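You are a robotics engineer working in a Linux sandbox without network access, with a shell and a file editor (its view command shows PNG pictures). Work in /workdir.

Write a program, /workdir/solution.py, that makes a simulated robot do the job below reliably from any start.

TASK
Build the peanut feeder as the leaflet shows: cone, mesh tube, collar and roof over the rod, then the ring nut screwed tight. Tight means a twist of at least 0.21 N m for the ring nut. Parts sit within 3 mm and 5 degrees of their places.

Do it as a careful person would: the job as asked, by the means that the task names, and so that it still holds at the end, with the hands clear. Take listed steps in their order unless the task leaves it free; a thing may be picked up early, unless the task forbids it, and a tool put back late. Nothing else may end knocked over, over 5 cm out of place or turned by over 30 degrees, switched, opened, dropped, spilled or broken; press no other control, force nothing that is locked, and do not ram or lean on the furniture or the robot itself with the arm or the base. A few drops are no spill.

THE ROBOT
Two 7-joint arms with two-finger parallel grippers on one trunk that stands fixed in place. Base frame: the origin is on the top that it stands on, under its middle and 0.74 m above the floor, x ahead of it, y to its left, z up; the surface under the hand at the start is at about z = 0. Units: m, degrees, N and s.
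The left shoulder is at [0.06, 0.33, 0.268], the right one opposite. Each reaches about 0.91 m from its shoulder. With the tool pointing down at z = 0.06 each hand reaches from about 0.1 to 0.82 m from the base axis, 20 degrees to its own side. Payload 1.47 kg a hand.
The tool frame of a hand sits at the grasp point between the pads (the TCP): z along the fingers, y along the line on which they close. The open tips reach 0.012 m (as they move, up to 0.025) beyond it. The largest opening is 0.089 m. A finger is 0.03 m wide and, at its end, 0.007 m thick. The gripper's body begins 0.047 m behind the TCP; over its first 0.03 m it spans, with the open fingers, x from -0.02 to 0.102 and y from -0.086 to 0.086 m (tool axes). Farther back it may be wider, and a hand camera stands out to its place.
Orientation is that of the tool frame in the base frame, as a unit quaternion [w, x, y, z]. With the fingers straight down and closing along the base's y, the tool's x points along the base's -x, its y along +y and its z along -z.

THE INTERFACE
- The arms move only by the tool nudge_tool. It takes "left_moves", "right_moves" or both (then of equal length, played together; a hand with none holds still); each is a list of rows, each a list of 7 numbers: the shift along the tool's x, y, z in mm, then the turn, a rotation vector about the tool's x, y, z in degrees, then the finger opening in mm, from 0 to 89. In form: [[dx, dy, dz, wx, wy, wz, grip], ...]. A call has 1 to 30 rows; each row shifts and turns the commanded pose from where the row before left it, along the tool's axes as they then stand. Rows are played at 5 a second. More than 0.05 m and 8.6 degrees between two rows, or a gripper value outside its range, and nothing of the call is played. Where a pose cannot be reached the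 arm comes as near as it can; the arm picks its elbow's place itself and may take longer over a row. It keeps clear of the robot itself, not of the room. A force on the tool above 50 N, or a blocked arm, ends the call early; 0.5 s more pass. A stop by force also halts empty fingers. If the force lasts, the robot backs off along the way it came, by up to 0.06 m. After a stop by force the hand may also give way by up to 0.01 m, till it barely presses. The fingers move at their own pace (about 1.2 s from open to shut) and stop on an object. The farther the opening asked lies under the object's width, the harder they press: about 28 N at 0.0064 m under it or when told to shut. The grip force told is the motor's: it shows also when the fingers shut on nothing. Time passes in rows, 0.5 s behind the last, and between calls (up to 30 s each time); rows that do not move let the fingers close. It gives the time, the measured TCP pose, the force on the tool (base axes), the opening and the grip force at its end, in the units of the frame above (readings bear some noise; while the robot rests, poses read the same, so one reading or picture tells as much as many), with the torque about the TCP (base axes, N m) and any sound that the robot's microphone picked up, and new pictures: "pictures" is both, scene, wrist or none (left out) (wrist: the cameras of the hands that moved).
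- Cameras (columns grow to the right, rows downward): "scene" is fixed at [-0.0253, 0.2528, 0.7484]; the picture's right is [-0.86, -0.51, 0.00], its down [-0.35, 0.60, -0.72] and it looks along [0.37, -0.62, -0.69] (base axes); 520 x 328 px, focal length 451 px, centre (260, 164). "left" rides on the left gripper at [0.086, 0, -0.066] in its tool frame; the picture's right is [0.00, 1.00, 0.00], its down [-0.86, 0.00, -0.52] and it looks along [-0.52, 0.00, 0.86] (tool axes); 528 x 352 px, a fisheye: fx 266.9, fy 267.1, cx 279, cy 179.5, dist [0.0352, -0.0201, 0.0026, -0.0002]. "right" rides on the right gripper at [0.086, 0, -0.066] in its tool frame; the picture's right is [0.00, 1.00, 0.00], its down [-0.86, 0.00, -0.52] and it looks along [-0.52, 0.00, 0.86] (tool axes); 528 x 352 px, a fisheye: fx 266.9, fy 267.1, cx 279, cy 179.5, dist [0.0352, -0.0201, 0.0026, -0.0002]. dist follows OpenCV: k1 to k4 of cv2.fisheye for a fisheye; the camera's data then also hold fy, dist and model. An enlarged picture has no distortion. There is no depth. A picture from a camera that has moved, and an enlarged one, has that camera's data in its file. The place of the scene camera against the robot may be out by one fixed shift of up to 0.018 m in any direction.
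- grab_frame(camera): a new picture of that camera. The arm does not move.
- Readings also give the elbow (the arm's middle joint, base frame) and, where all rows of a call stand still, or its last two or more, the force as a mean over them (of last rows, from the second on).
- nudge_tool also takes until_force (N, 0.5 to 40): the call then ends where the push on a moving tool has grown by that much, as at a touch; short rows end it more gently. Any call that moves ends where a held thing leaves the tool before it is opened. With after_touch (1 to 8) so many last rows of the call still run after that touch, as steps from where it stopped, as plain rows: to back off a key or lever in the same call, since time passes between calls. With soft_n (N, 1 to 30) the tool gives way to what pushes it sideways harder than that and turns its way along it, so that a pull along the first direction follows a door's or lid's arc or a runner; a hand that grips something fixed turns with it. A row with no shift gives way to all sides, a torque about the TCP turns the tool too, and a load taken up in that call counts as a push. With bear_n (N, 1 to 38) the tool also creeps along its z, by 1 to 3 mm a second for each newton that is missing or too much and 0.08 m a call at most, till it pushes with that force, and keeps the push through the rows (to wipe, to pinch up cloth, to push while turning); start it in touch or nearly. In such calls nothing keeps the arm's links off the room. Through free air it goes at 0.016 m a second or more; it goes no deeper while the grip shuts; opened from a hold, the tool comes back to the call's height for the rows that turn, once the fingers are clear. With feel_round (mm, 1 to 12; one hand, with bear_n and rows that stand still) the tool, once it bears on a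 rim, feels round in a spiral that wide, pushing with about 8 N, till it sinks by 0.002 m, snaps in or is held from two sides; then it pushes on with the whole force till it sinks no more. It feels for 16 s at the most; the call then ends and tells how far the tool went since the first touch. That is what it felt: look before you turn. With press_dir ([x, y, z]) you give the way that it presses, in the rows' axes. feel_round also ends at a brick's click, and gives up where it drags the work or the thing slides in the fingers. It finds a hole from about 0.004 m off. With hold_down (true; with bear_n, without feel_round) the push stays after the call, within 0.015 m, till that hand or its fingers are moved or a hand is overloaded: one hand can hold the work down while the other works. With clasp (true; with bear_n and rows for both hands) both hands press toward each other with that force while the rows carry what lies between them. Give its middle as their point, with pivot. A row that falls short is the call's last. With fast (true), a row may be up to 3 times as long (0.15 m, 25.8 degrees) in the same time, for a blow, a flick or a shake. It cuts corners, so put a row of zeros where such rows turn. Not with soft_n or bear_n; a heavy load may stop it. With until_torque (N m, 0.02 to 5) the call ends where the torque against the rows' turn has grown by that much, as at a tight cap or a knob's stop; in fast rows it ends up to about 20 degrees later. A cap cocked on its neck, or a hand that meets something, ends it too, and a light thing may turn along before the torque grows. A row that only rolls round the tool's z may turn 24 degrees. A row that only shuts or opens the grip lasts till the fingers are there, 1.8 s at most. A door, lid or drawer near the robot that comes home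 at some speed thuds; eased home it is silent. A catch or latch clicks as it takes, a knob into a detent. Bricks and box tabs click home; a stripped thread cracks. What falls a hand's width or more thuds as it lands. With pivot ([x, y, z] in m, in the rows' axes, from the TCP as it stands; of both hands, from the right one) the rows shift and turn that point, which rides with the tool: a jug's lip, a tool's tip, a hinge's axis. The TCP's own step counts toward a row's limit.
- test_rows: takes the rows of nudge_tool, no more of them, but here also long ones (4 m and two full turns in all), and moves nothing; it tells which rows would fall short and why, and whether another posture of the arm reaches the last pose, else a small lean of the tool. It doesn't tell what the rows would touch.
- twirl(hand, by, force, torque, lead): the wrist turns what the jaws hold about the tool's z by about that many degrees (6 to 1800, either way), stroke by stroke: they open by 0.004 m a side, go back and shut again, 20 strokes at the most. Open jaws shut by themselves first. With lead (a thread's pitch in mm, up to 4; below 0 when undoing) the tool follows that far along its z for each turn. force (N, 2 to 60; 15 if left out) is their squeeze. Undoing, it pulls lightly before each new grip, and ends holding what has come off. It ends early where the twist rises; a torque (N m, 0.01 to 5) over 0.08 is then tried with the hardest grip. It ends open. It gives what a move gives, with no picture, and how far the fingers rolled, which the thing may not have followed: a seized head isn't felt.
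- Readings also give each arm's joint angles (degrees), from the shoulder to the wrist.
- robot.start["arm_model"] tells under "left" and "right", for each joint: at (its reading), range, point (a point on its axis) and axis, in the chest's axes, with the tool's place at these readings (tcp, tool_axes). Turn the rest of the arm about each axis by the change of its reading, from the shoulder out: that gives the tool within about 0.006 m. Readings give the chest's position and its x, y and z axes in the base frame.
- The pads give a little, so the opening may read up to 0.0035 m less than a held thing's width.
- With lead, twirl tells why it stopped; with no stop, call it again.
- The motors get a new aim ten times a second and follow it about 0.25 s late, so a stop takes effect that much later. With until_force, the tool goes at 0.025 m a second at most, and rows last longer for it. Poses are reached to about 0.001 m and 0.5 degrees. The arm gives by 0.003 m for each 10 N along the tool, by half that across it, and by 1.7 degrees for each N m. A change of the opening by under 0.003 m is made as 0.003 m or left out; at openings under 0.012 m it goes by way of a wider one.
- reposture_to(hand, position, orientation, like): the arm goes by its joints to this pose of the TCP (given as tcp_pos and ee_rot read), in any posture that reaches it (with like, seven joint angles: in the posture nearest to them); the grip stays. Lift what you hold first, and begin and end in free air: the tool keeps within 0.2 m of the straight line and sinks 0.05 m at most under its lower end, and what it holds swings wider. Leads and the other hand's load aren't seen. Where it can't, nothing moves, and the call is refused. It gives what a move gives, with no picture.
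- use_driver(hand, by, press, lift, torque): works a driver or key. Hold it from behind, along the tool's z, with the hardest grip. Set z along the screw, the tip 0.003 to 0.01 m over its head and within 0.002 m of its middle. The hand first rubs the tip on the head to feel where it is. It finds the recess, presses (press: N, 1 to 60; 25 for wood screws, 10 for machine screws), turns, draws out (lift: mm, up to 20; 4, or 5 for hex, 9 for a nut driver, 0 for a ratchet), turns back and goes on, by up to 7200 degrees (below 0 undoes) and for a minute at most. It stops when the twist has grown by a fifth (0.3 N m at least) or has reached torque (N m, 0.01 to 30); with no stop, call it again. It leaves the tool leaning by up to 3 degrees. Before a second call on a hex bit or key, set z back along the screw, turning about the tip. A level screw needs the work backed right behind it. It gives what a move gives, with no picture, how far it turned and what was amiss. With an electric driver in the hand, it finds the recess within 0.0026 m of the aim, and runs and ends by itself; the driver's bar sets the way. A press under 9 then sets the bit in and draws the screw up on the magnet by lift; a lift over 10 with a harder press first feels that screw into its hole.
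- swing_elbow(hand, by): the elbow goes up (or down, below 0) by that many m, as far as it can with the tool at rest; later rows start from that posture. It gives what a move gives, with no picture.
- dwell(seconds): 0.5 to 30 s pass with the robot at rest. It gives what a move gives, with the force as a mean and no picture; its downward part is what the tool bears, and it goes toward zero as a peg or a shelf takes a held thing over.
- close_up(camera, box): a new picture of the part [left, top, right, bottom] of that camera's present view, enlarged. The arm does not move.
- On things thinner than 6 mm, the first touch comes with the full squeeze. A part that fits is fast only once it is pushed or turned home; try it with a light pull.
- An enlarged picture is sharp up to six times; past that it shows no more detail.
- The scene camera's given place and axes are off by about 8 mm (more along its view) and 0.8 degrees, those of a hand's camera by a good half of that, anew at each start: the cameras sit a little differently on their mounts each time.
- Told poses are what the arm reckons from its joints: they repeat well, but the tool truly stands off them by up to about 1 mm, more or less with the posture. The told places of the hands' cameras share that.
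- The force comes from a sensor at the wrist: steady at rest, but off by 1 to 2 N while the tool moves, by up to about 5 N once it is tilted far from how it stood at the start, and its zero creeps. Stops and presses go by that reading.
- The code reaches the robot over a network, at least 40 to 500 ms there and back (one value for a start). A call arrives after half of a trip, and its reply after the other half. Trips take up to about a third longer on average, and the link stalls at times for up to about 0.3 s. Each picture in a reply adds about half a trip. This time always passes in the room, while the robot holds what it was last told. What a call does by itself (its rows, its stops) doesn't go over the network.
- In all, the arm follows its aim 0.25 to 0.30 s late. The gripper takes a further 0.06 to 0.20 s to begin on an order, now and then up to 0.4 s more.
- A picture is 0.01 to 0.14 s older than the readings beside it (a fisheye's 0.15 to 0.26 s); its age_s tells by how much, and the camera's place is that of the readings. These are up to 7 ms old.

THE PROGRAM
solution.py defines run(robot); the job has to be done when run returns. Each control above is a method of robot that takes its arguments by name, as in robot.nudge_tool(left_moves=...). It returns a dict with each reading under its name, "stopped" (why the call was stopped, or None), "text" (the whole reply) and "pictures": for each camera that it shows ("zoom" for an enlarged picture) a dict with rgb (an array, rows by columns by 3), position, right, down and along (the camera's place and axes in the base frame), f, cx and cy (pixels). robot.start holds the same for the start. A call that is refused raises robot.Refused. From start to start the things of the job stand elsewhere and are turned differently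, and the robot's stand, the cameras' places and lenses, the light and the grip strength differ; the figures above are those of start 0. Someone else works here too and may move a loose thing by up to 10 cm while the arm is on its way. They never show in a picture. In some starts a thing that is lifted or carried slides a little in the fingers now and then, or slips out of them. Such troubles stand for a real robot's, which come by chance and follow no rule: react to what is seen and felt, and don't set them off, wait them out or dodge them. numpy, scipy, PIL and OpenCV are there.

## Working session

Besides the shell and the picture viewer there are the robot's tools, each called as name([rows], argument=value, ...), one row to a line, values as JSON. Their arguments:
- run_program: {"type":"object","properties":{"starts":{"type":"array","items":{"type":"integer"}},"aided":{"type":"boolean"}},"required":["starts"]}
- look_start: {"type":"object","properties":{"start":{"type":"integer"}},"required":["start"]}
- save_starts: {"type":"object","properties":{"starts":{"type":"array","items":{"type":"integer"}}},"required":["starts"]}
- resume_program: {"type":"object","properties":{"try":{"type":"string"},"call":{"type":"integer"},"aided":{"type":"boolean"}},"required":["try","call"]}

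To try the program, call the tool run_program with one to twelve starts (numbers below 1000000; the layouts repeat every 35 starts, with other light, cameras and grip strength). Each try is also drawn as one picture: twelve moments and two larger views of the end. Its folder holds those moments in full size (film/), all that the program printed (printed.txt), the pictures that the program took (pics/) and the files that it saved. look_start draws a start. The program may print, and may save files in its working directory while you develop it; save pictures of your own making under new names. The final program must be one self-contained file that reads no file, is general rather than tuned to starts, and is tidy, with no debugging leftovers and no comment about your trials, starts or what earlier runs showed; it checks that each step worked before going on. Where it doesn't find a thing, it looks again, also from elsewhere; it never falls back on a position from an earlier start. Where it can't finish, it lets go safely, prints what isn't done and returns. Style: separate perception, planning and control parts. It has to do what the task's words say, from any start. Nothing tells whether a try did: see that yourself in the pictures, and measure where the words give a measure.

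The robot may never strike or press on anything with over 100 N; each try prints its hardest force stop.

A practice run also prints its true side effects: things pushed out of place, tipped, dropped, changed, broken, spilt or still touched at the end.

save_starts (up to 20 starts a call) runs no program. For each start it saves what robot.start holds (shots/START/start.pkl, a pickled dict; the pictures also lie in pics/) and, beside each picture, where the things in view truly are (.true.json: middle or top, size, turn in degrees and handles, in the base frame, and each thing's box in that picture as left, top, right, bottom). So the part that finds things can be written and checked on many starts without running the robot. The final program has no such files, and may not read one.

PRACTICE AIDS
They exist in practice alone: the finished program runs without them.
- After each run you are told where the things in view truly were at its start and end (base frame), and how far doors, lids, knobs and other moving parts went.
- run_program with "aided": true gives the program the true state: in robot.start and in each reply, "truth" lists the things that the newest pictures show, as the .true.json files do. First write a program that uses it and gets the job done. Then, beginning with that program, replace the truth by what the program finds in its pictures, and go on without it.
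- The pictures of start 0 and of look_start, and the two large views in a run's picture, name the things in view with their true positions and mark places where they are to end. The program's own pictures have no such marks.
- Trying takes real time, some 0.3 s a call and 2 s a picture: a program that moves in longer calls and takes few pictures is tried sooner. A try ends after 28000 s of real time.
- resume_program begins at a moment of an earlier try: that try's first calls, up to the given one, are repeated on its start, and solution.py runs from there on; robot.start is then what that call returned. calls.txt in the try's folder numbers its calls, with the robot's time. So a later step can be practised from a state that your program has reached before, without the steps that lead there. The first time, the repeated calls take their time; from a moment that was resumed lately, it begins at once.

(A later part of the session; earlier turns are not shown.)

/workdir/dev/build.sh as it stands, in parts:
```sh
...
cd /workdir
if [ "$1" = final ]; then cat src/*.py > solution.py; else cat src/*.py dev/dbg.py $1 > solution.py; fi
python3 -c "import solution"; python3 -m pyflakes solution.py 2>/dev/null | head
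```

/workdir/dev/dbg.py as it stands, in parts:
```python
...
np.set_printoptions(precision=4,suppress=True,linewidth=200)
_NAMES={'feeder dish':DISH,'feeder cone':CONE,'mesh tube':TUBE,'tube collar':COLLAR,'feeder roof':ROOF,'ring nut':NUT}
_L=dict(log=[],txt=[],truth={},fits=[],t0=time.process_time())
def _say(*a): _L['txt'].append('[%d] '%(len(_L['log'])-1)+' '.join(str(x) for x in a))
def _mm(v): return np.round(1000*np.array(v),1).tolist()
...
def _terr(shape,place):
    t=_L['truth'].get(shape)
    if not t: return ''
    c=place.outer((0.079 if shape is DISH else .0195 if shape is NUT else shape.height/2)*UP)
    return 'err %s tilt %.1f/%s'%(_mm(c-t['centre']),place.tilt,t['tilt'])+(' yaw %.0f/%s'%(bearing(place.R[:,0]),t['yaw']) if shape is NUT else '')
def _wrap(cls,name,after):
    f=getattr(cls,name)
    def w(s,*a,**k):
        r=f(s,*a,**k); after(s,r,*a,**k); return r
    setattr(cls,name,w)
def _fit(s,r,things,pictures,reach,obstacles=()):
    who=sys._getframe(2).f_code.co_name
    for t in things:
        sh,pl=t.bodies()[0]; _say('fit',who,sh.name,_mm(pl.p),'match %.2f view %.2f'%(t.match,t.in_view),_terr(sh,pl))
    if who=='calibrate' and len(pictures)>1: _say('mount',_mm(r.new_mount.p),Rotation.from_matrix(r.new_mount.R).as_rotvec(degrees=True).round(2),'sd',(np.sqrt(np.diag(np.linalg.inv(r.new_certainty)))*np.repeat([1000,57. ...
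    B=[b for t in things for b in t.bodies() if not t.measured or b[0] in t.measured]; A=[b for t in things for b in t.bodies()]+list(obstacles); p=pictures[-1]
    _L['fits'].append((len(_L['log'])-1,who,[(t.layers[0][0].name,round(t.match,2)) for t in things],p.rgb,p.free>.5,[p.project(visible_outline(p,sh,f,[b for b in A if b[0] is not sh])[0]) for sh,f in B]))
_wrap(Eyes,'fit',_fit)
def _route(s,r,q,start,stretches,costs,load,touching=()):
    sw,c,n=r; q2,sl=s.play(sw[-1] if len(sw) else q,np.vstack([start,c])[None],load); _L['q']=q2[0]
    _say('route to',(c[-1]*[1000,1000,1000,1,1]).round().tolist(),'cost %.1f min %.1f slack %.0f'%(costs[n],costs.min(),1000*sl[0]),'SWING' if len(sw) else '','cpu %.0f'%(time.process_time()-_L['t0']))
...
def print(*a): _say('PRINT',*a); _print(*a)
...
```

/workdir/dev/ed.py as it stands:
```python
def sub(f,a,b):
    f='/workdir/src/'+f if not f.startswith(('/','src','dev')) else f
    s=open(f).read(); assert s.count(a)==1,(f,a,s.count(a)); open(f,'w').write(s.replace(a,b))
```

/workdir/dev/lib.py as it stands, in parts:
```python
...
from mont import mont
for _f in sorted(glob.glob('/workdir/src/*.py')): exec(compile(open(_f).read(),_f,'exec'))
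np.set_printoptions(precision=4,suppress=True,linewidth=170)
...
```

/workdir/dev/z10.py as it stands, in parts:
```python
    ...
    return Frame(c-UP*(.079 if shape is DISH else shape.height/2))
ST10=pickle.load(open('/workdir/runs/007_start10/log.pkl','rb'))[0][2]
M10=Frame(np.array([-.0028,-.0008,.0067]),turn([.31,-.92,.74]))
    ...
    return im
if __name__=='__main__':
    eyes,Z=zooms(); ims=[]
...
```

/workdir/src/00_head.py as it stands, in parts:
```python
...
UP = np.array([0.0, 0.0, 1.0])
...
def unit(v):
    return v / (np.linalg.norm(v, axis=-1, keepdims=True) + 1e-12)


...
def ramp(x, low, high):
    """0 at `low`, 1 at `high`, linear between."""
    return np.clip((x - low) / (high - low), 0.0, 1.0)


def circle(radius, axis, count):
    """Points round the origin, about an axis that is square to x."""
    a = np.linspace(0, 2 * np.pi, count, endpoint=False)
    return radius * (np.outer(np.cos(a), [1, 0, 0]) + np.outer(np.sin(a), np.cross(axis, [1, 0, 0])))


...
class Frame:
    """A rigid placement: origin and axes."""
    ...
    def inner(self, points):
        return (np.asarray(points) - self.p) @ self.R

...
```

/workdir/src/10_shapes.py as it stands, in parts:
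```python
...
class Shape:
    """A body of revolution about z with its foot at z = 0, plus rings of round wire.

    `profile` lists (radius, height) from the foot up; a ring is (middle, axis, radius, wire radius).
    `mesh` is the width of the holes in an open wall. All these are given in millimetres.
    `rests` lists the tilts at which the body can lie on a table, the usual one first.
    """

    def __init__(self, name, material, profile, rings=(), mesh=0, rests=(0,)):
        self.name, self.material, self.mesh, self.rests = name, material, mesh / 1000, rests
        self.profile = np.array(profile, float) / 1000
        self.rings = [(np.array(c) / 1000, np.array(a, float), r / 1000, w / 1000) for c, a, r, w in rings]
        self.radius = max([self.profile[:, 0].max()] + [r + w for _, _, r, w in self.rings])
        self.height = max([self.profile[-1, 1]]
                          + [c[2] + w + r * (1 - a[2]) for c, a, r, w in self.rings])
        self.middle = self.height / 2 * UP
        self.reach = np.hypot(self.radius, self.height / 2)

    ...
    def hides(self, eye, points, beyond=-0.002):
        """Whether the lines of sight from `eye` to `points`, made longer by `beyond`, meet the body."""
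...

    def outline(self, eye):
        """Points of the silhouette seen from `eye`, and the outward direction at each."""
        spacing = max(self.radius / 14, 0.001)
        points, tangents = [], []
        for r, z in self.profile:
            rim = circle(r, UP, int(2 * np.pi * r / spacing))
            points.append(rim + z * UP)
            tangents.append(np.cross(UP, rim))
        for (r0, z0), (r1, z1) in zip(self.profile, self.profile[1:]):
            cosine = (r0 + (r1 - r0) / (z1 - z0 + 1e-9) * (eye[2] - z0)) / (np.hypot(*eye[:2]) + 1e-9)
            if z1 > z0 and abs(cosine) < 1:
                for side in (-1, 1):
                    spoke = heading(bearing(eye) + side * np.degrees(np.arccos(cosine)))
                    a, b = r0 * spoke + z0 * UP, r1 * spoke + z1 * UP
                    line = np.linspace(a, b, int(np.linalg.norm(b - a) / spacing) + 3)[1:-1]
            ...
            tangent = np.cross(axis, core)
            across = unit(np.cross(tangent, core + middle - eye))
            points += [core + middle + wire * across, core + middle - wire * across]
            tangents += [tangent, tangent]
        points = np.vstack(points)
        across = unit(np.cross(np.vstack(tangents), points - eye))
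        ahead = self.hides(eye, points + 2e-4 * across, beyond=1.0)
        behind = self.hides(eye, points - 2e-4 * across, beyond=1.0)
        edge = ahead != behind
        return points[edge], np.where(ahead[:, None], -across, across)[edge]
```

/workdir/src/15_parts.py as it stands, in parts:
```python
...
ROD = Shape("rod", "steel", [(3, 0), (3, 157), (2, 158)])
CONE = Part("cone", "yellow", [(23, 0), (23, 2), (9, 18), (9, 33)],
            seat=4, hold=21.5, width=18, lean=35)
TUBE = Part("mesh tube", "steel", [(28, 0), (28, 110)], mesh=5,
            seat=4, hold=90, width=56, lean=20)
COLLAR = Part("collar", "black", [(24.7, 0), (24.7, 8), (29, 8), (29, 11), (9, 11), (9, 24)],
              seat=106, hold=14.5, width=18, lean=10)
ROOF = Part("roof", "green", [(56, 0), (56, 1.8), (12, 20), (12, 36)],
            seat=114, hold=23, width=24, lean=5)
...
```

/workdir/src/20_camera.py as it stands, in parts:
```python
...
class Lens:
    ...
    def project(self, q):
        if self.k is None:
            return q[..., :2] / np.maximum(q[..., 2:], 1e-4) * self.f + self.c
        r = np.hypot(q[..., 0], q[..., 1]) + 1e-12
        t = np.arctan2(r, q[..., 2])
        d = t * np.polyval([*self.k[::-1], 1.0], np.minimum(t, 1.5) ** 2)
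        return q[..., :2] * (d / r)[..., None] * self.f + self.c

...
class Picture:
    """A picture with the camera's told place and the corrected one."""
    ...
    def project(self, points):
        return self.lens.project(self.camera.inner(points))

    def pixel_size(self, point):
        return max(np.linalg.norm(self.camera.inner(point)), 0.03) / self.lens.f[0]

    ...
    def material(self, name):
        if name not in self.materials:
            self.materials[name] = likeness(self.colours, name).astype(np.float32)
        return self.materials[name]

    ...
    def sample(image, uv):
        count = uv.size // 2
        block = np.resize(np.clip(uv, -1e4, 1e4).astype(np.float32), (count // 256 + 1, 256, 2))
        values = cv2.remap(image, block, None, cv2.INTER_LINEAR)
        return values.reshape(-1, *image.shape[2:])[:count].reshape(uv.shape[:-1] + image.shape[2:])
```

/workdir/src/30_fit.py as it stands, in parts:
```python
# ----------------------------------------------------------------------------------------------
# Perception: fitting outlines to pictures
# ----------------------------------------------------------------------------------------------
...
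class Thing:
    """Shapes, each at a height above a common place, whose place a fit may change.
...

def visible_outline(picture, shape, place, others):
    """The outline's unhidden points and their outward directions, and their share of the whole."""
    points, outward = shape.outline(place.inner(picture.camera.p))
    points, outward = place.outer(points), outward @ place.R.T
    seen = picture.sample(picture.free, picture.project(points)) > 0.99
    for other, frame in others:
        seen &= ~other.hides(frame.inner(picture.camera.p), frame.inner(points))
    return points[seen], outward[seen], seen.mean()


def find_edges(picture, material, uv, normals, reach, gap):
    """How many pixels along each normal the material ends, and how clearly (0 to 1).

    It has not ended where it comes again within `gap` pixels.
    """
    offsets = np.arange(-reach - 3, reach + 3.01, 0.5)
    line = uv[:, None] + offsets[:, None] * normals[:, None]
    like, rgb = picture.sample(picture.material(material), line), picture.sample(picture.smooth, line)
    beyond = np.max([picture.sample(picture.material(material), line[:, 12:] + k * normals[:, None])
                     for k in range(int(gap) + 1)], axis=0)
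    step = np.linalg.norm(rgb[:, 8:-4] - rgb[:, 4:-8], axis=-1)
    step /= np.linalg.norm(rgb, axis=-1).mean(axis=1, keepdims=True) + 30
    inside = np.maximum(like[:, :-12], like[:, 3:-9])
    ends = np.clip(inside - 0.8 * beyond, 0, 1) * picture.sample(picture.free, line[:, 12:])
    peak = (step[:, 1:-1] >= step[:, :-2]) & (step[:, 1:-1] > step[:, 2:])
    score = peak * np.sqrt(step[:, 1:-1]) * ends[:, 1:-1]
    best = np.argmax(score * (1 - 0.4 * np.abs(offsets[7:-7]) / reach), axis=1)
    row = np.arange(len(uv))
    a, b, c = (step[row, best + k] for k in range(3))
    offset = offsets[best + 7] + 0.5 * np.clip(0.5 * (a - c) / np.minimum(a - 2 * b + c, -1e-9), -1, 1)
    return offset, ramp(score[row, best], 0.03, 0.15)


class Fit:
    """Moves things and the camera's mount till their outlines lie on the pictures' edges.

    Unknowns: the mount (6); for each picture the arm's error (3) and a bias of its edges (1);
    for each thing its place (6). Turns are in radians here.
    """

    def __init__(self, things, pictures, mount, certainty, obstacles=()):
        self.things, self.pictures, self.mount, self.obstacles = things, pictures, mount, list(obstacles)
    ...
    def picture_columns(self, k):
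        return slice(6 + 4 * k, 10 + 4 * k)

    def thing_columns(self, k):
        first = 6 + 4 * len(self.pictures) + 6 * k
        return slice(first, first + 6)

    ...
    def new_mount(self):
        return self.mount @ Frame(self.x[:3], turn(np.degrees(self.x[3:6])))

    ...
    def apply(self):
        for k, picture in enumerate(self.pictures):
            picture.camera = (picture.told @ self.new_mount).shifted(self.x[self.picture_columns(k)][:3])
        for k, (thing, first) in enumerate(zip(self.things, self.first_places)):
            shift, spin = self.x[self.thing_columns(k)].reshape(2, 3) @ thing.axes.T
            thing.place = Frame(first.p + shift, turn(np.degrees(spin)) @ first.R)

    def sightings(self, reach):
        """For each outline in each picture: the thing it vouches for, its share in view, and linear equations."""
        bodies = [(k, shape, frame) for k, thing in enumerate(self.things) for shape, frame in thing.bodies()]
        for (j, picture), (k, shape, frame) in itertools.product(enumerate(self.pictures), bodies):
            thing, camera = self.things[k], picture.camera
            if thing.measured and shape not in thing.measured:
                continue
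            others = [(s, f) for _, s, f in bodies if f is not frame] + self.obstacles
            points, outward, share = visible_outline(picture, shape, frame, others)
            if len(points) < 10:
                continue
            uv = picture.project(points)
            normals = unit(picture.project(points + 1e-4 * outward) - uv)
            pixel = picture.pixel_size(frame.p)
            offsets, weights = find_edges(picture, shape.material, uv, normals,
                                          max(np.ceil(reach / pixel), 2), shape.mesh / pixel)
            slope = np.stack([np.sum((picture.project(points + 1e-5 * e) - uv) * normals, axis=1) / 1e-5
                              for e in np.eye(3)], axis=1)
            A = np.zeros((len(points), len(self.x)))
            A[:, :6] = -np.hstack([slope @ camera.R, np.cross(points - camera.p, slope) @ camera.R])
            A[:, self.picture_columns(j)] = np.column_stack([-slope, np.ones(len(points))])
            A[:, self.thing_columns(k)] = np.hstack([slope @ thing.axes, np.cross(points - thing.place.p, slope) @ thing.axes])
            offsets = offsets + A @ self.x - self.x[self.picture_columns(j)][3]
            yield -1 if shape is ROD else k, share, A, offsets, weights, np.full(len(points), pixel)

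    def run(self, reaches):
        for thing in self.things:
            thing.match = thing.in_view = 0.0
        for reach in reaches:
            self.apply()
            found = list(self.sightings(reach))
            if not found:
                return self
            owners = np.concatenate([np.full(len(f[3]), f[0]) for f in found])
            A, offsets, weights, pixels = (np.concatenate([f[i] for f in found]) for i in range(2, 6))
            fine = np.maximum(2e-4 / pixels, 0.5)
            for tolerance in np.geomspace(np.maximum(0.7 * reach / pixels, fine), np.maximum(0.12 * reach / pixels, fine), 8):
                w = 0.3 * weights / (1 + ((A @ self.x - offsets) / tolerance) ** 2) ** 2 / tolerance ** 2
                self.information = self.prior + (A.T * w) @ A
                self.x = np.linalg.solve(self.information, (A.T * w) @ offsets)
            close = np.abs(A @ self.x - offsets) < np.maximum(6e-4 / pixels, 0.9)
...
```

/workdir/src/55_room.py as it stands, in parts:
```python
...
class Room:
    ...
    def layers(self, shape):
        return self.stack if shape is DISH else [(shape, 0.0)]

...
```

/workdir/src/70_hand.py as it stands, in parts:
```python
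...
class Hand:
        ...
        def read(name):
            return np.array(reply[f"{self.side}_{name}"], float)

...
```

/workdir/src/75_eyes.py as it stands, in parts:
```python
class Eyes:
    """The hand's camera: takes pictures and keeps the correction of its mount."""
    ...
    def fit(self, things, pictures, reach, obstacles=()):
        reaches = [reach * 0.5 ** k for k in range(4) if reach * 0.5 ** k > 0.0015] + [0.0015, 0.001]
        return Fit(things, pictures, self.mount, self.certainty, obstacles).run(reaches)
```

View /workdir/dev/a.png

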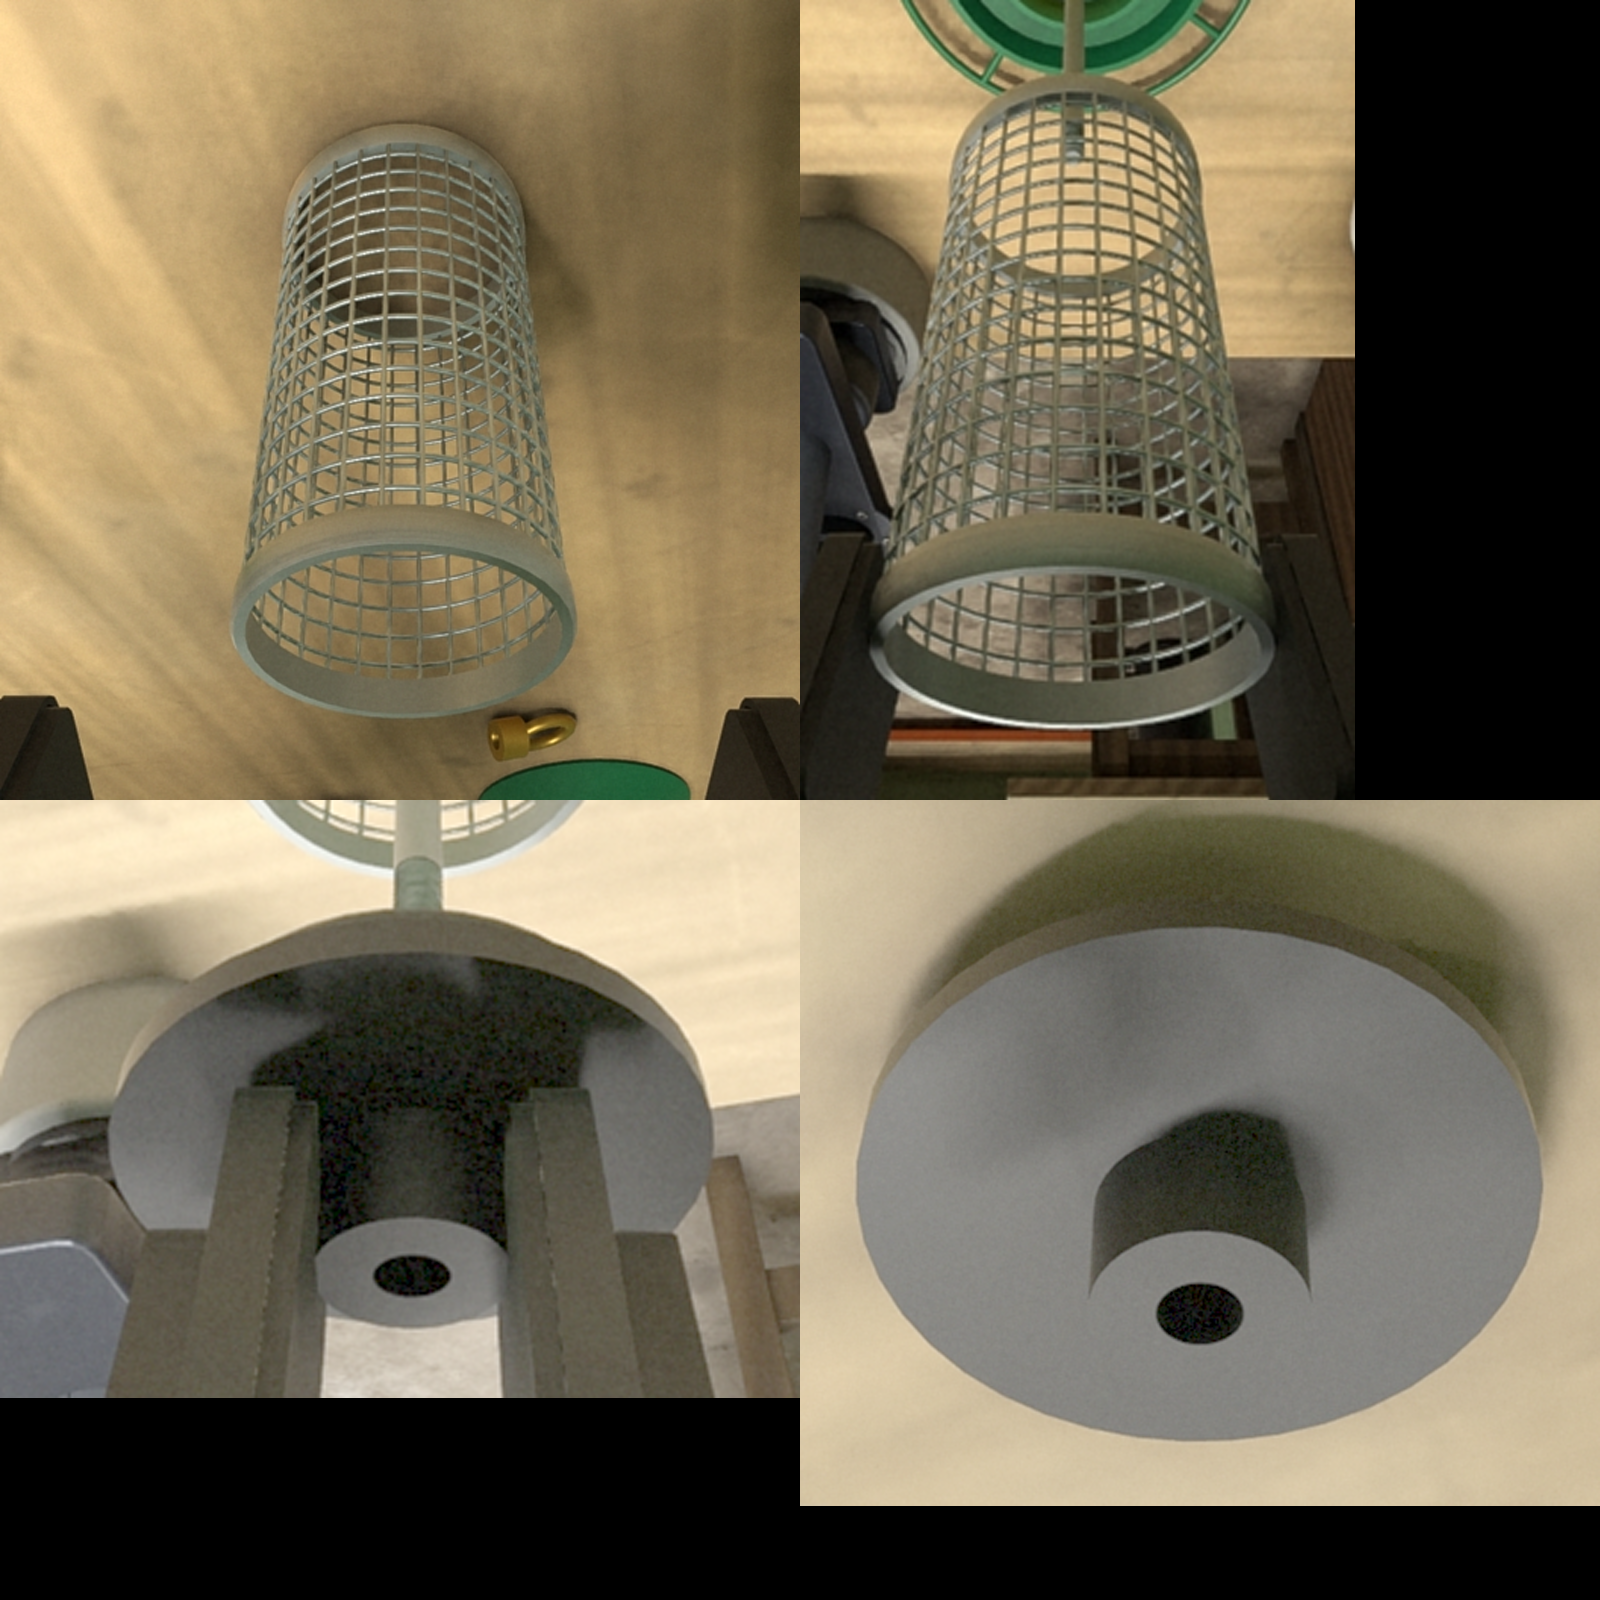

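```bash
cd /workdir && cp -r src dev/src_v1 && python3 - <<'E'
import sys; sys.path.insert(0,'dev')
from ed import sub
sub('10_shapes.py','''    `mesh` is the width of the holes in an open wall. All these are given in millimetres.''','''    `bore` is the radius of the hole in its top. All these are given in millimetres.''')
sub('10_shapes.py','''rings=(), mesh=0, rests=(0,)):
        self.name, self.material, self.mesh, self.rests = name, material, mesh / 1000, rests''','''rings=(), bore=0, rests=(0,)):
        self.name, self.material, self.bore, self.rests = name, material, bore / 1000, rests''')
sub('10_shapes.py','''    def outline(self, eye):
        """Points of the silhouette seen from `eye`, and the outward direction at each."""
        spacing = max(self.radius / 14, 0.001)
        points, tangents = [], []
        for r, z in self.profile:
            rim = circle(r, UP, int(2 * np.pi * r / spacing))
''','''    def outline(self, eye):
        """Points of the edges seen from `eye`, the outward direction at each, and which are on the silhouette."""
        spacing = max(self.radius / 14, 0.001)
        points, tangents = [], []
        for r, z in [*self.profile, (self.bore, self.height)]:
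            rim = circle(r, UP, int(2 * np.pi * r / spacing))
''')
sub('10_shapes.py','''        edge = ahead != behind
        return points[edge], np.where(ahead[:, None], -across, across)[edge]''','''        outer = ahead != behind
        seen = outer | ~self.hides(eye, points, beyond=-0.0004)
        return points[seen], np.where(ahead[:, None], -across, across)[seen], outer[seen]''')
sub('15_parts.py','''(9, 18), (9, 33)],''','''(9, 18), (9, 33)], bore=4,''')
sub('15_parts.py','''[(28, 0), (28, 110)], mesh=5,''','''[(28, 0), (28, 8), (27, 8), (27, 102), (28, 102), (28, 110)], bore=26,''')
sub('15_parts.py','''[(24.7, 0), (24.7, 8), (29, 8), (29, 11), (9, 11), (9, 24)],''','''[(23, 0), (25, 8), (29, 8), (29, 11), (9, 11), (9, 24)], bore=4,''')
sub('15_parts.py','''(12, 20), (12, 36)],''','''(12, 20), (12, 36)], bore=4,''')
s=open('src/30_fit.py').read()
a=s.index('def visible_outline'); b=s.index('class Fit:')
s=s[:a]+'''def visible_outline(picture, shape, place, others):
    """The outline without its hidden points, and the share of the silhouette that is left."""
    points, outward, outer = shape.outline(place.inner(picture.camera.p))
    points, outward = place.outer(points), outward @ place.R.T
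    seen = picture.sample(picture.free, picture.project(points)) > 0.99
    for other, frame in others:
        seen &= ~other.hides(frame.inner(picture.camera.p), frame.inner(points))
    return points[seen], outward[seen], outer[seen], seen[outer].mean()


def find_edges(picture, material, uv, normals, outer, reach, count=6):
    """The likeliest edges along each normal: their offsets in pixels, and how clear they are (0 to 1).

    On the silhouette, an edge is clearer if the material ends there.
    """
    offsets = np.arange(-reach - 3, reach + 3.01, 0.5)
    line, along = uv[:, None] + offsets[:, None] * normals[:, None], normals[:, None, ::-1] * [1, -1]
    left, right = (picture.sample(picture.smooth, line + side * along) for side in (-1, 1))
    rgb = (left + right) / 2
    step = np.linalg.norm(rgb[:, 8:-4] - rgb[:, 4:-8], axis=-1)
    square = step ** 2 - 2 * np.sum((left - right)[:, 6:-6] ** 2, axis=-1)
    contrast = np.sqrt(np.maximum(square, 0)) / (np.linalg.norm(rgb[:, 6:-6], axis=-1) + 40)
    like, free = picture.sample(picture.material(material), line), picture.sample(picture.free, line)
    ends = np.clip(np.maximum(like[:, :-12], like[:, 3:-9]) - 0.8 * like[:, 12:], 0, 1)
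    clear = ramp(np.sqrt(contrast), 0.12, 0.36) * np.where(outer[:, None], 0.4 + 0.6 * ends, 0.5)
    clear *= free[:, :-12] * free[:, 12:]
    before, peak, after = step[:, :-2], step[:, 1:-1], step[:, 2:]
    clear = clear[:, 1:-1] * (peak >= before) * (peak > after)
    exact = offsets[7:-7] + 0.25 * (before - after) / np.minimum(before - 2 * peak + after, -1e-9)
    best = np.argsort(-clear, axis=1)[:, :count]
    return np.take_along_axis(exact, best, 1), np.take_along_axis(clear, best, 1)


'''+s[b:]
a=s.index('    def sightings')
s=s[:a]+'''    def sightings(self, reach):
        """For each outline in each picture: linear equations for its points, and the edges near them."""
        bodies = [(k, shape, frame) for k, thing in enumerate(self.things) for shape, frame in thing.bodies()]
        for (j, picture), (k, shape, frame) in itertools.product(enumerate(self.pictures), bodies):
            thing, camera = self.things[k], picture.camera
            if thing.measured and shape not in thing.measured:
                continue
            others = [(s, f) for _, s, f in bodies if f is not frame] + self.obstacles
            points, outward, outer, share = visible_outline(picture, shape, frame, others)
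            if len(points) < 10:
                continue
            uv = picture.project(points)
            normals = unit(picture.project(points + 1e-4 * outward) - uv)
            pixel = picture.pixel_size(frame.p)
            offsets, clear = find_edges(picture, shape.material, uv, normals, outer, max(np.ceil(reach / pixel), 3))
            slope = np.stack([np.sum((picture.project(points + 1e-5 * e) - uv) * normals, axis=1) / 1e-5
                              for e in np.eye(3)], axis=1)
            A = np.zeros((len(points), len(self.x)))
            A[:, :6] = -np.hstack([slope @ camera.R, np.cross(points - camera.p, slope) @ camera.R])
            A[:, self.thing_columns(k)] = np.hstack([slope @ thing.axes, np.cross(points - thing.place.p, slope) @ thing.axes])
            A[:, self.picture_columns(j)][:, :3] = -slope
            offsets = offsets + (A @ self.x)[:, None]
            A[:, self.picture_columns(j)][:, 3] = outer
            if shape is not ROD:
                thing.in_view = max(thing.in_view, share)
            owners = np.where(outer & (shape is not ROD), k, -1)
            yield A, offsets, clear, np.full(len(points), pixel), owners

    def run(self, reach):
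        """Search widely, from many first guesses, and then twice more close to the best."""
        for wide in (True, False, False):
            self.apply()
            for thing in self.things:
                thing.match = thing.in_view = 0.0
            found = list(self.sightings(reach))
            if not found:
                return self
            A, offsets, clear, pixels, owners = map(np.concatenate, zip(*found))
            fine = np.maximum(2.5e-4 / pixels, 0.6)
            coarse = np.maximum(0.2 * reach / pixels, fine)

            def support(guesses, tolerance):
                misses = ((guesses @ A.T)[..., None] - offsets) / tolerance[:, None]
                return clear / (1 + misses ** 2 / 2) ** 2

            def worth(guesses, tolerance):
                return support(guesses, tolerance).max(axis=2).sum(axis=1) - np.sum(guesses @ self.prior * guesses, axis=1)

            guesses = self.x[None]
            if wide:
                drawn = np.random.default_rng(0).multivariate_normal(self.x, np.linalg.inv(self.prior), 800, method="cholesky")
                guesses = np.vstack([guesses, drawn[np.argsort(-worth(drawn, coarse))[:20]]])
            for tolerance in np.geomspace(coarse, fine, 7):
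                each = support(guesses, tolerance)
                weights = 0.2 * each.max(axis=2) / tolerance ** 2
                aims = offsets[np.arange(len(A)), each.argmax(axis=2)]
                information = self.prior + (A.T * weights[:, None]) @ A
                guesses = np.linalg.solve(information, ((weights * aims) @ A)[..., None])[..., 0]
            best = np.argmax(worth(guesses, fine))
            self.x, self.information = guesses[best], information[best]
            for k, thing in enumerate(self.things):
                thing.match = support(self.x, 2 * fine).max(axis=1)[owners == k].sum() / max(np.sum(owners == k), 1)
            reach = max(reach / 3, 0.0015)
        self.apply()
        return self
'''
open('src/30_fit.py','w').write(s)
sub('75_eyes.py','''        reaches = [reach * 0.5 ** k for k in range(4) if reach * 0.5 ** k > 0.0015] + [0.0015, 0.001]
        return Fit(things, pictures, self.mount, self.certainty, obstacles).run(reaches)''','''        return Fit(things, pictures, self.mount, self.certainty, obstacles).run(reach)''')
s=open('dev/dbg.py').read()
a=s.index('def _fit('); b=s.index('def _route')
s=s[:a]+'''_f0=Eyes.fit
def _fit(s,things,pictures,reach,obstacles=()):
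    who=sys._getframe(1).f_code.co_name; F=lambda f:(f.p.copy(),f.R.copy())
    rec=dict(idx=len(_L['log'])-1,who=who,things=[([(a.name,h) for a,h in t.layers],F(t.place),t.doubt,t.axes,t.measured and [m.name for m in t.measured]) for t in things],
      pics=[(p._idx,np.packbits(p.free>.5)) for p in pictures],reach=reach,obs=[(a.name,F(f)) for a,f in obstacles],mount=F(s.mount),cert=s.certainty,wood=s.wood)
    r=_f0(s,things,pictures,reach,obstacles); rec['out']=[(F(t.place),t.match) for t in things]; _L['fits'].append(rec)
    for t in things:
        sh,pl=t.bodies()[0]; _say('fit',who,sh.name,_mm(pl.p),'match %.2f view %.2f'%(t.match,t.in_view),_terr(sh,pl))
    if who=='calibrate' and len(pictures)>1: _say('mount',_mm(r.new_mount.p),Rotation.from_matrix(r.new_mount.R).as_rotvec(degrees=True).round(2),'sd',(np.sqrt(np.diag(np.linalg.inv(r.new_certainty)))*np.repeat([1000,57.3],3)).round(2))
    return r
Eyes.fit=_fit
_wrap(Eyes,'develop',lambda s,r,*a:setattr(r,'_idx',len(_L['log'])-1))
'''+s[b:]
open('dev/dbg.py','w').write(s)
E
cat > dev/replay.py <<'E'
# replay a logged run through the current program (calls answered from the log) to rebuild fits.pkl; only valid while the calls stay the same
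import sys,pickle,glob,os,importlib.util,numpy as np
sys.path.insert(0,'/workdir')
run=sorted(glob.glob('/workdir/runs/%s*'%sys.argv[1]))[-1]
L=pickle.load(open(run+'/log.pkl','rb'))
class Rf(Exception): pass
class R:
    Refused=Rf; start=L[0][2]; i=0
    def __getattr__(s,n):
        def call(**kw):
            s.i+=1; assert L[s.i][0]==n,(s.i,n,L[s.i][0]); return L[s.i][2]
        return call
src=''.join(open(f).read() for f in sorted(glob.glob(sys.argv[2]+'/*.py')))+open('/workdir/dev/dbg.py').read()
os.makedirs('/tmp/rp',exist_ok=True); os.chdir('/tmp/rp'); import types; m=types.ModuleType('m'); sys.modules['m']=m; exec(src,m.__dict__); m.run(R())
os.system('cp fits.pkl %s/fits.pkl'%run)
E
python3 dev/replay.py 020 /workdir/dev/src_v1
cat > dev/bench.py <<'E'
# bench.py RUNGLOB [filter] : rerun logged fits with the current source
import sys,pickle,glob,os,types,time,numpy as np,cv2
src=''.join(open(f).read() for f in sorted(glob.glob('/workdir/src/*.py')))
S=types.ModuleType('S'); sys.modules['S']=S; exec(src,S.__dict__)
SH={s.name:s for s in (S.DISH,S.ROD,*S.PARTS)}
TN={'dish':'feeder dish','cone':'feeder cone','mesh tube':'mesh tube','collar':'tube collar','roof':'feeder roof','ring nut':'ring nut'}
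def load(run): return pickle.load(open(run+'/log.pkl','rb')),pickle.load(open(run+'/fits.pkl','rb'))
def setup(L,r):
    F=lambda f:S.Frame(*f); mount=F(r['mount']); pics=[]
    for i,free in r['pics']:
        d=L[i][2]['pictures']; p=S.Picture(d.get('zoom') or d['right'],mount,r['wood']); p.free=np.unpackbits(free)[:p.free.size].reshape(p.free.shape).astype(np.float32); pics.append(p)
    things=[S.Thing([(SH[n],h) for n,h in l],F(pl),db,ax,me and tuple(SH[n] for n in me)) for l,pl,db,ax,me in r['things']]
    return things,pics,mount,[(SH[n],F(f)) for n,f in r['obs']]
def truth(L,r):
    i=r['pics'][-1][0]
    T={}
    for k in range(i+1):
        for t in L[k][2].get('truth') or []: T[t['name']]=t
    return T
def err(T,t):
    sh,pl=t.bodies()[0]; tr=T.get(TN[sh.name])
    if not tr: return np.full(3,np.nan),np.nan
    return 1000*(pl.outer((0.079 if sh is S.DISH else .0195 if sh is S.NUT else sh.height/2)*S.UP)-tr['centre']),pl.tilt-tr['tilt']
def refit(L,r,hook=None):
    things,pics,mount,obs=setup(L,r); reach=r['reach']
    if hook: reach=hook(r,things,pics) or reach
    fit=S.Fit(things,pics,mount,r['cert'],obs).run(reach); return things,pics,obs,fit
def tile(r,things,pics,obs,size,label='',crop=False):
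    p=pics[-1]; im=p.rgb.copy(); im=(255*(im/255.)**.75).astype(np.uint8); im[p.free<.5]=im[p.free<.5]*0.6+np.array([0,0,60]); k=size/max(im.shape[:2])
    im=cv2.resize(im,None,fx=k,fy=k,interpolation=cv2.INTER_AREA if k<1 else cv2.INTER_CUBIC); t=np.zeros((size,size,3),np.uint8); t[:im.shape[0],:im.shape[1]]=im[:size,:size]
    A=[b for th in things for b in th.bodies()]+list(obs)
    for th in things:
        for sh,f in th.bodies():
            if th.measured and sh not in th.measured: continue
            pts,_,outer,_=S.visible_outline(p,sh,f,[b for b in A if b[0] is not sh])
            for (u,v),o in zip(p.project(pts),outer): cv2.circle(t,(int((u+.5)*k),int((v+.5)*k)),1 if size>380 else 0,(255,0,0) if o else (0,80,255),-1)
    s='%s %d %s %s'%(label,r['idx'],r['who'][:12],' '.join('%s %.2f'%(th.layers[0][0].name[:6],th.match) for th in things))
    for c,w in (((0,0,0),3),((255,255,255),1)): cv2.putText(t,s,(3,14),0,.42,c,w)
    return t
def sheet(T,c=None):
    c=c or (4 if len(T)>6 else 3 if len(T)>4 else min(2,len(T)))
    while len(T)%c: T.append(T[0]*0)
    if os.path.exists('/workdir/dev/a.png'): os.remove('/workdir/dev/a.png')
    cv2.imwrite('/workdir/dev/a.png',np.vstack([np.hstack(T[i:i+c]) for i in range(0,len(T),c)])[...,::-1])
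def runs(g): return sorted(glob.glob('/workdir/runs/%s*'%g))
if __name__=='__main__':
    for run in runs(sys.argv[1]):
        L,F=load(run)
        for r in F:
            name=r['things'][0][0][0][0]
            if len(sys.argv)>2 and not eval(sys.argv[2],dict(r,name=name)): continue
            t0=time.time(); things,pics,obs,fit=refit(L,r); T=truth(L,r)
            print(r['idx'],r['who'][:12],*['%s m %.2f(%.2f) e %s t %.1f |'%(t.layers[0][0].name,t.match,o[1],err(T,t)[0].round(1).tolist(),err(T,t)[1]) for t,o in zip(things,r['out'])],'%.1fs'%(time.time()-t0))
E
cat > dev/vf.py <<'E'
# vf.py RUN:idx,idx ... : contact sheet of refitted fits
import sys; from bench import *
J=[]
for a in sys.argv[1:]:
    g,ids=a.split(':'); run=runs(g)[-1]; L,F=load(run); ids=[int(x) for x in ids.split(',')]
    J+=[(os.path.basename(run).replace('start',''),L,r) for r in {r['idx']:r for r in F if r['idx'] in ids}.values()]
size=400 if len(J)>6 else 520 if len(J)>4 else 700 if len(J)>1 else 900
sheet([tile(r,*refit(L,r)[:3],size,n) for n,L,r in J])
E
python3 dev/bench.py 020
```

```text
Trying again to put on the mesh tube: the mesh tube did not come to rest on its seat (+4.8 mm).
Trying again to put on the mesh tube: the mesh tube did not come to rest on its seat (+18.8 mm).
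Trying again to put on the mesh tube: the mesh tube did not come to rest on its seat (+14.2 mm).
Trying again to put on the mesh tube: the mesh tube did not come to rest on its seat (+13.4 mm).
Trying again to put on the roof: the roof slipped out of the fingers.
The feeder is built; the nut was tightened with 0.44 N m.
4 confirm dish m 0.05(0.05) e [191.9, -350.1, -0.0] t 0.0 | 0.2s
5 confirm collar m 0.85(0.96) e [4.1, 0.7, 0.0] t 0.0 | 0.1s
6 confirm roof m 0.95(0.99) e [3.2, -0.2, -0.0] t 0.1 | 0.1s
9 confirm mesh tube m 0.60(0.85) e [2.4, 6.4, -0.1] t 0.1 | 0.2s
10 confirm ring nut m 0.71(0.98) e [-1.3, 3.8, -0.2] t 0.2 | 0.1s
15 confirm cone m 0.82(0.94) e [2.5, 3.0, -0.5] t 0.0 | 0.1s
18 confirm dish m 0.90(0.95) e [0.2, 2.5, 0.0] t 0.1 | 0.2s
19 confirm ring nut m 0.05(0.12) e [-56.4, 109.4, -0.1] t 0.0 | 0.1s
22 confirm dish m 0.93(0.98) e [3.0, -0.7, -0.0] t 0.1 | 0.2s
24 confirm dish m 0.93(0.98) e [-0.5, -0.4, 0.0] t 0.1 | 0.2s
26 confirm dish m 0.93(0.97) e [-0.3, 1.9, 0.0] t 0.0 | 0.2s
26 calibrate dish m 0.93(0.98) e [0.6, -0.0, 0.1] t 0.1 | 0.7s
26 calibrate collar m 0.83(0.96) e [0.2, -0.3, 0.2] t 0.0 | 0.1s
26 calibrate roof m 0.95(1.00) e [1.1, -0.0, -0.2] t 0.1 | 0.1s
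26 calibrate mesh tube m 0.63(0.68) e [1.3, -0.6, -0.1] t 0.6 | 0.2s
26 calibrate ring nut m 0.71(0.98) e [0.6, -0.3, -0.1] t 0.3 | 0.1s
26 calibrate cone m 0.82(0.95) e [0.8, 0.5, -0.6] t 0.1 | 0.1s
26 calibrate dish m 0.93(0.96) e [0.6, 0.0, -0.0] t 0.1 | 0.2s
30 confirm cone m 0.78(0.97) e [0.9, 0.3, -0.4] t 0.1 | 0.1s
38 confirm mesh tube m 0.10(0.18) e [-18.8, 57.6, -0.2] t 0.2 | 0.2s
39 confirm dish m 0.85(0.90) e [0.6, -0.1, -0.3] t 0.1 | 0.2s
42 measure_over cone m 0.89(0.94) e [0.8, -0.1, 0.5] t 0.6 | 0.1s
42 measure_over cone m 0.89(0.95) e [1.0, 0.0, 0.6] t 0.6 | dish m 0.00(0.00) e [0.4, -0.0, -0.3] t 0.1 | 0.2s
51 measure_on_f dish m 0.93(0.99) e [0.1, 0.2, -0.2] t 0.0 | 0.2s
51 measure_on_f cone m 0.98(1.00) e [0.5, -0.1, -0.9] t 0.1 | 0.1s
55 confirm mesh tube m 0.66(0.64) e [1.1, -0.4, -0.5] t 0.1 | 0.2s
63 confirm dish m 0.91(0.95) e [0.3, 0.2, -0.2] t 0.1 | 0.1s
66 measure_over mesh tube m 0.50(0.64) e [1.7, -0.5, 10.2] t -0.1 | 0.2s
66 measure_over mesh tube m 0.52(0.68) e [1.5, -0.3, 4.4] t 0.6 | dish m 0.81(0.82) e [0.5, 0.1, -0.3] t 0.1 | 0.4s
75 confirm dish m 0.01(0.04) e [32.6, -43.9, -0.0] t 0.0 | 0.2s
76 confirm dish m 0.92(0.96) e [1.1, -0.2, -0.4] t 0.1 | 0.2s
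79 measure_over mesh tube m 0.66(0.78) e [1.3, 0.3, -0.2] t 1.0 | 0.2s
79 measure_over mesh tube m 0.56(0.77) e [1.8, 0.3, 4.4] t 0.2 | dish m 0.81(0.84) e [1.3, -0.0, -0.5] t 0.0 | 0.4s
87 confirm dish m 0.01(0.04) e [30.9, -44.0, -0.1] t 0.0 | 0.2s
88 confirm dish m 0.91(0.95) e [1.0, -0.3, -0.3] t 0.0 | 0.2s
91 measure_over mesh tube m 0.58(0.68) e [-1.0, 0.1, -0.4] t 0.7 | 0.2s
91 measure_over mesh tube m 0.68(0.68) e [0.3, -0.1, -0.0] t 0.8 | dish m 0.84(0.90) e [1.1, -0.1, -0.5] t 0.1 | 0.4s
99 confirm dish m 0.01(0.05) e [32.8, -43.5, -0.0] t 0.2 | 0.2s
100 confirm dish m 0.92(0.97) e [0.8, -0.4, -0.3] t 0.0 | 0.2s
103 measure_over mesh tube m 0.66(0.70) e [1.2, 0.0, -0.2] t 1.4 | 0.2s
103 measure_over mesh tube m 0.66(0.69) e [1.5, -0.0, -0.1] t 1.4 | dish m 0.84(0.84) e [-0.3, -0.7, -0.3] t 0.3 | 0.3s
111 confirm dish m 0.05(0.02) e [32.1, -2.2, -0.0] t 0.0 | 0.1s
112 confirm dish m 0.92(0.95) e [1.0, -0.2, -0.4] t 0.1 | 0.1s
115 measure_over mesh tube m 0.65(0.78) e [0.2, -0.2, -0.5] t 0.3 | 0.2s
115 measure_over mesh tube m 0.66(0.75) e [0.5, -0.2, -0.4] t 0.8 | dish m 0.85(0.92) e [1.4, 0.1, -0.5] t 0.1 | 0.4s
124 measure_on_f dish m 0.93(0.99) e [0.2, 0.3, -0.3] t 0.1 | 0.3s
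124 measure_on_f mesh tube m 0.62(0.92) e [-0.7, -0.5, -4.3] t 0.1 | 0.2s
128 confirm collar m 0.71(0.70) e [-0.3, -0.1, 0.6] t 0.0 | 0.1s
136 confirm dish m 0.92(0.96) e [0.5, 0.7, -0.2] t 0.1 | 0.2s
139 measure_over collar m 0.48(0.53) e [-0.1, -0.4, 0.4] t 2.3 | 0.1s
139 measure_over collar m 0.49(0.52) e [0.0, -0.3, 0.3] t 2.3 | dish m 0.96(0.99) e [0.0, 0.4, -0.1] t 0.0 | 0.2s
148 measure_on_f dish m 0.93(0.98) e [0.6, 0.8, 0.2] t 0.0 | 0.2s
148 measure_on_f collar m 0.56(0.39) e [0.2, 0.8, 0.9] t 0.3 | 0.1s
152 confirm roof m 0.75(0.83) e [0.5, 0.1, -0.0] t 0.1 | 0.1s
161 confirm roof m 0.90(0.94) e [0.7, 0.1, 0.1] t 0.1 | 0.1s
165 confirm roof m 0.83(0.84) e [0.1, 0.7, 0.0] t 0.0 | 0.1s
173 confirm dish m 0.89(0.97) e [0.8, 0.7, 0.0] t 0.0 | 0.2s
176 measure_over roof m 0.74(0.76) e [0.2, 0.4, -0.5] t 0.1 | 0.1s
176 measure_over roof m 0.73(0.76) e [0.3, 0.6, -0.4] t 0.1 | dish m 0.85(0.91) e [0.9, 0.8, -0.2] t 0.0 | 0.2s
185 measure_on_f dish m 0.90(0.95) e [0.8, 0.6, -0.2] t 0.1 | 0.2s
185 measure_on_f roof m 0.90(0.95) e [0.3, 0.6, -0.1] t 0.1 | 0.1s
189 confirm ring nut m 0.78(0.48) e [-0.3, 0.4, 0.1] t 0.3 | 0.1s
198 confirm dish m 0.88(0.95) e [1.2, 0.2, -0.0] t 0.2 | 0.3s
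202 measure_over ring nut m 0.91(0.99) e [1.1, -0.0, -0.0] t 0.4 | 0.1s
202 measure_over ring nut m 0.91(0.99) e [1.2, 0.1, -0.1] t 0.5 | dish m 0.81(0.00) e [1.0, 0.6, 0.0] t 0.1 | 0.3s
209 measure_on_f dish m 0.85(0.95) e [1.0, 0.7, 0.2] t 0.3 | 0.2s
210 measure_on_f ring nut m 0.92(0.99) e [0.6, 1.1, 0.1] t 0.1 | 0.1s
```

```bash
cd /workdir/dev && python3 vf.py 020:103,79,139,124
```

```text
(no output)
```

View /workdir/dev/a.png

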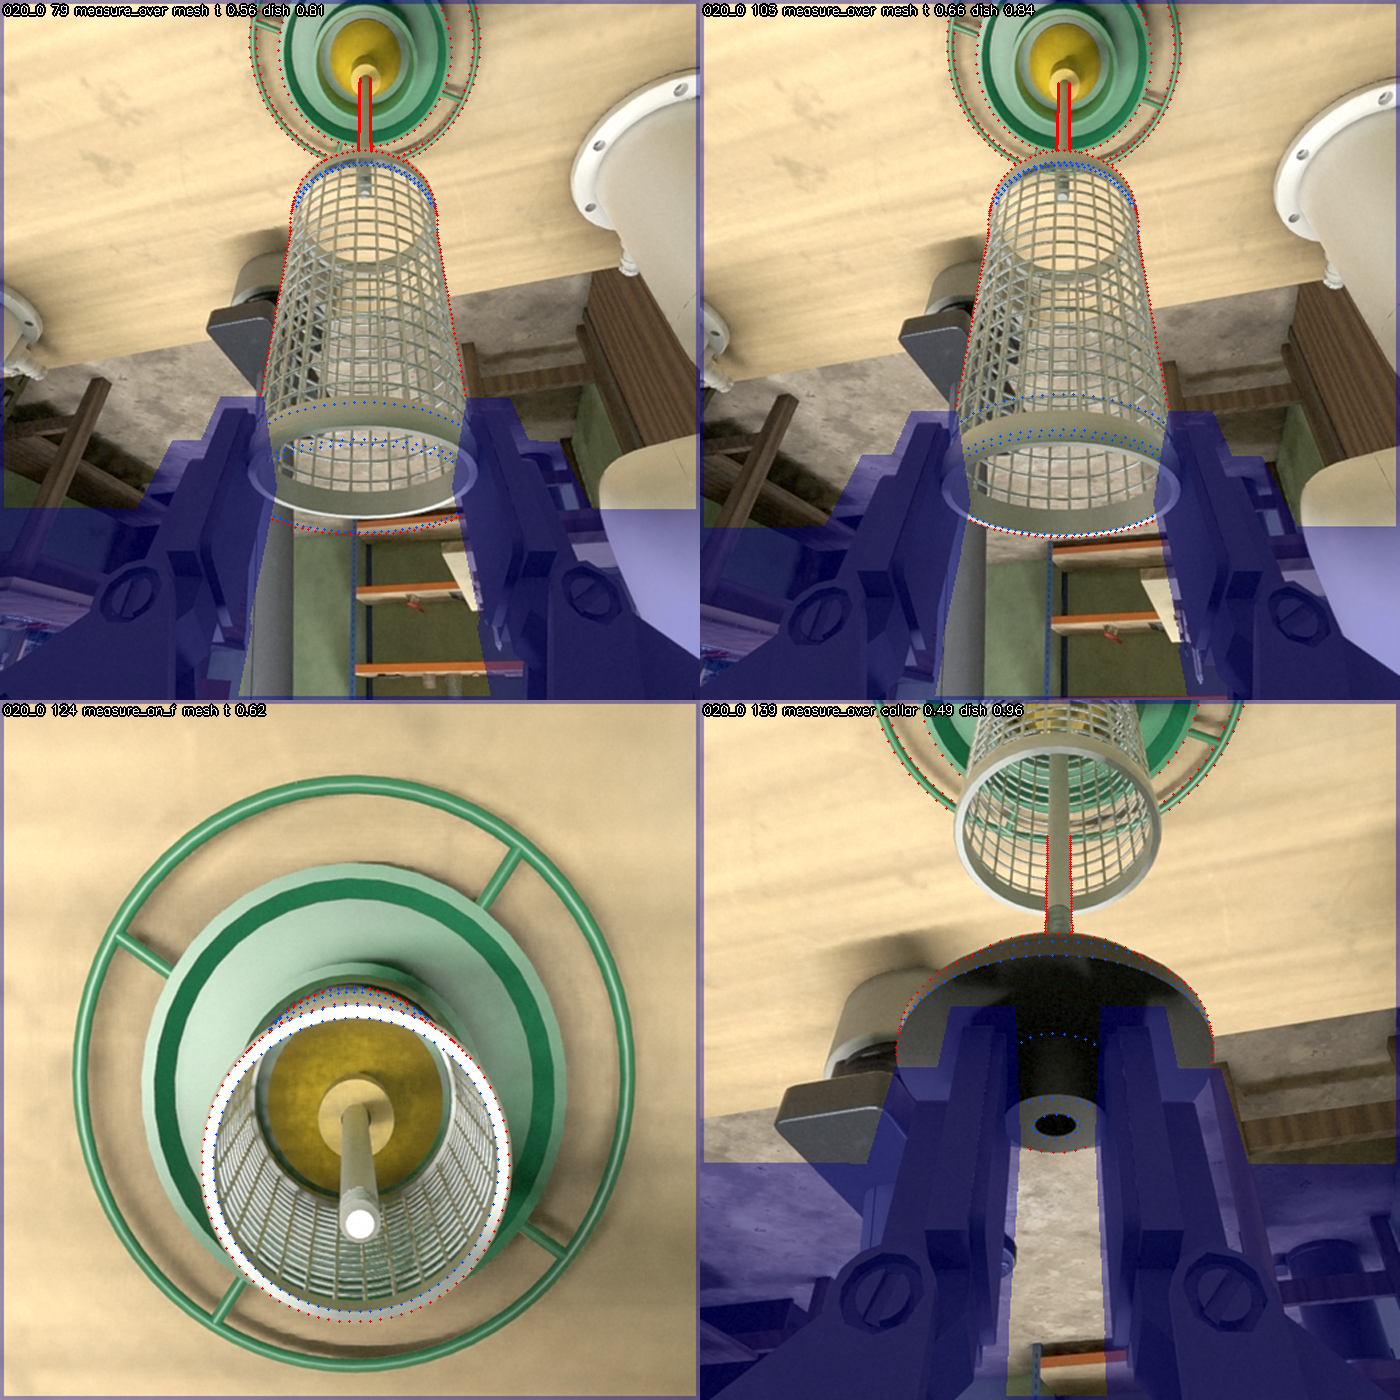

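```bash
cd /workdir/dev && cat > t_dim.py <<'E'
from bench import *
L,F=load(runs('020')[0]); T=[]
for idx in (55,103):
    r=[r for r in F if r['idx']==idx][0]; things,pics,mount,obs=setup(L,r); p=pics[0]; tr=truth(L,r)['mesh tube']; print(tr)
    c=np.array(tr['centre'])-[0,0,.055]+[0.0008,0,0]
    for (zs,zc) in (((0,8),4),((102,110),106)):
        ring=p.project(c+S.circle(.034,S.UP,50)+zc/1000*S.UP); lo=ring.min(0)-8; sz=np.ptp(ring,axis=0).max()+16; k=760/sz
        im=cv2.warpAffine(p.rgb,np.array([[k,0,-k*lo[0]],[0,k,-k*lo[1]]]),(760,560),flags=cv2.INTER_CUBIC)
        for z,col in zip(zs,((255,0,0),(0,0,255))):
            for u,v in (p.project(c+S.circle(.028,S.UP,90)+z/1000*S.UP)-lo)*k: cv2.circle(im,(int(u),int(v)),2,col,-1)
        T.append(im)
sheet(T)
E
python3 t_dim.py
```

```text
{'name': 'mesh tube', 'centre': [0.38, -0.13, 0.055], 'size': [0.056, 0.056, 0.11], 'yaw': 133.0, 'tilt': 0, 'foot_top_z': [0.0, 0.11]}
{'name': 'mesh tube', 'centre': [0.187, -0.132, 0.234], 'size': [0.056, 0.056, 0.11], 'yaw': 42.0, 'tilt': 0, 'foot_top_z': [0.179, 0.289]}
```

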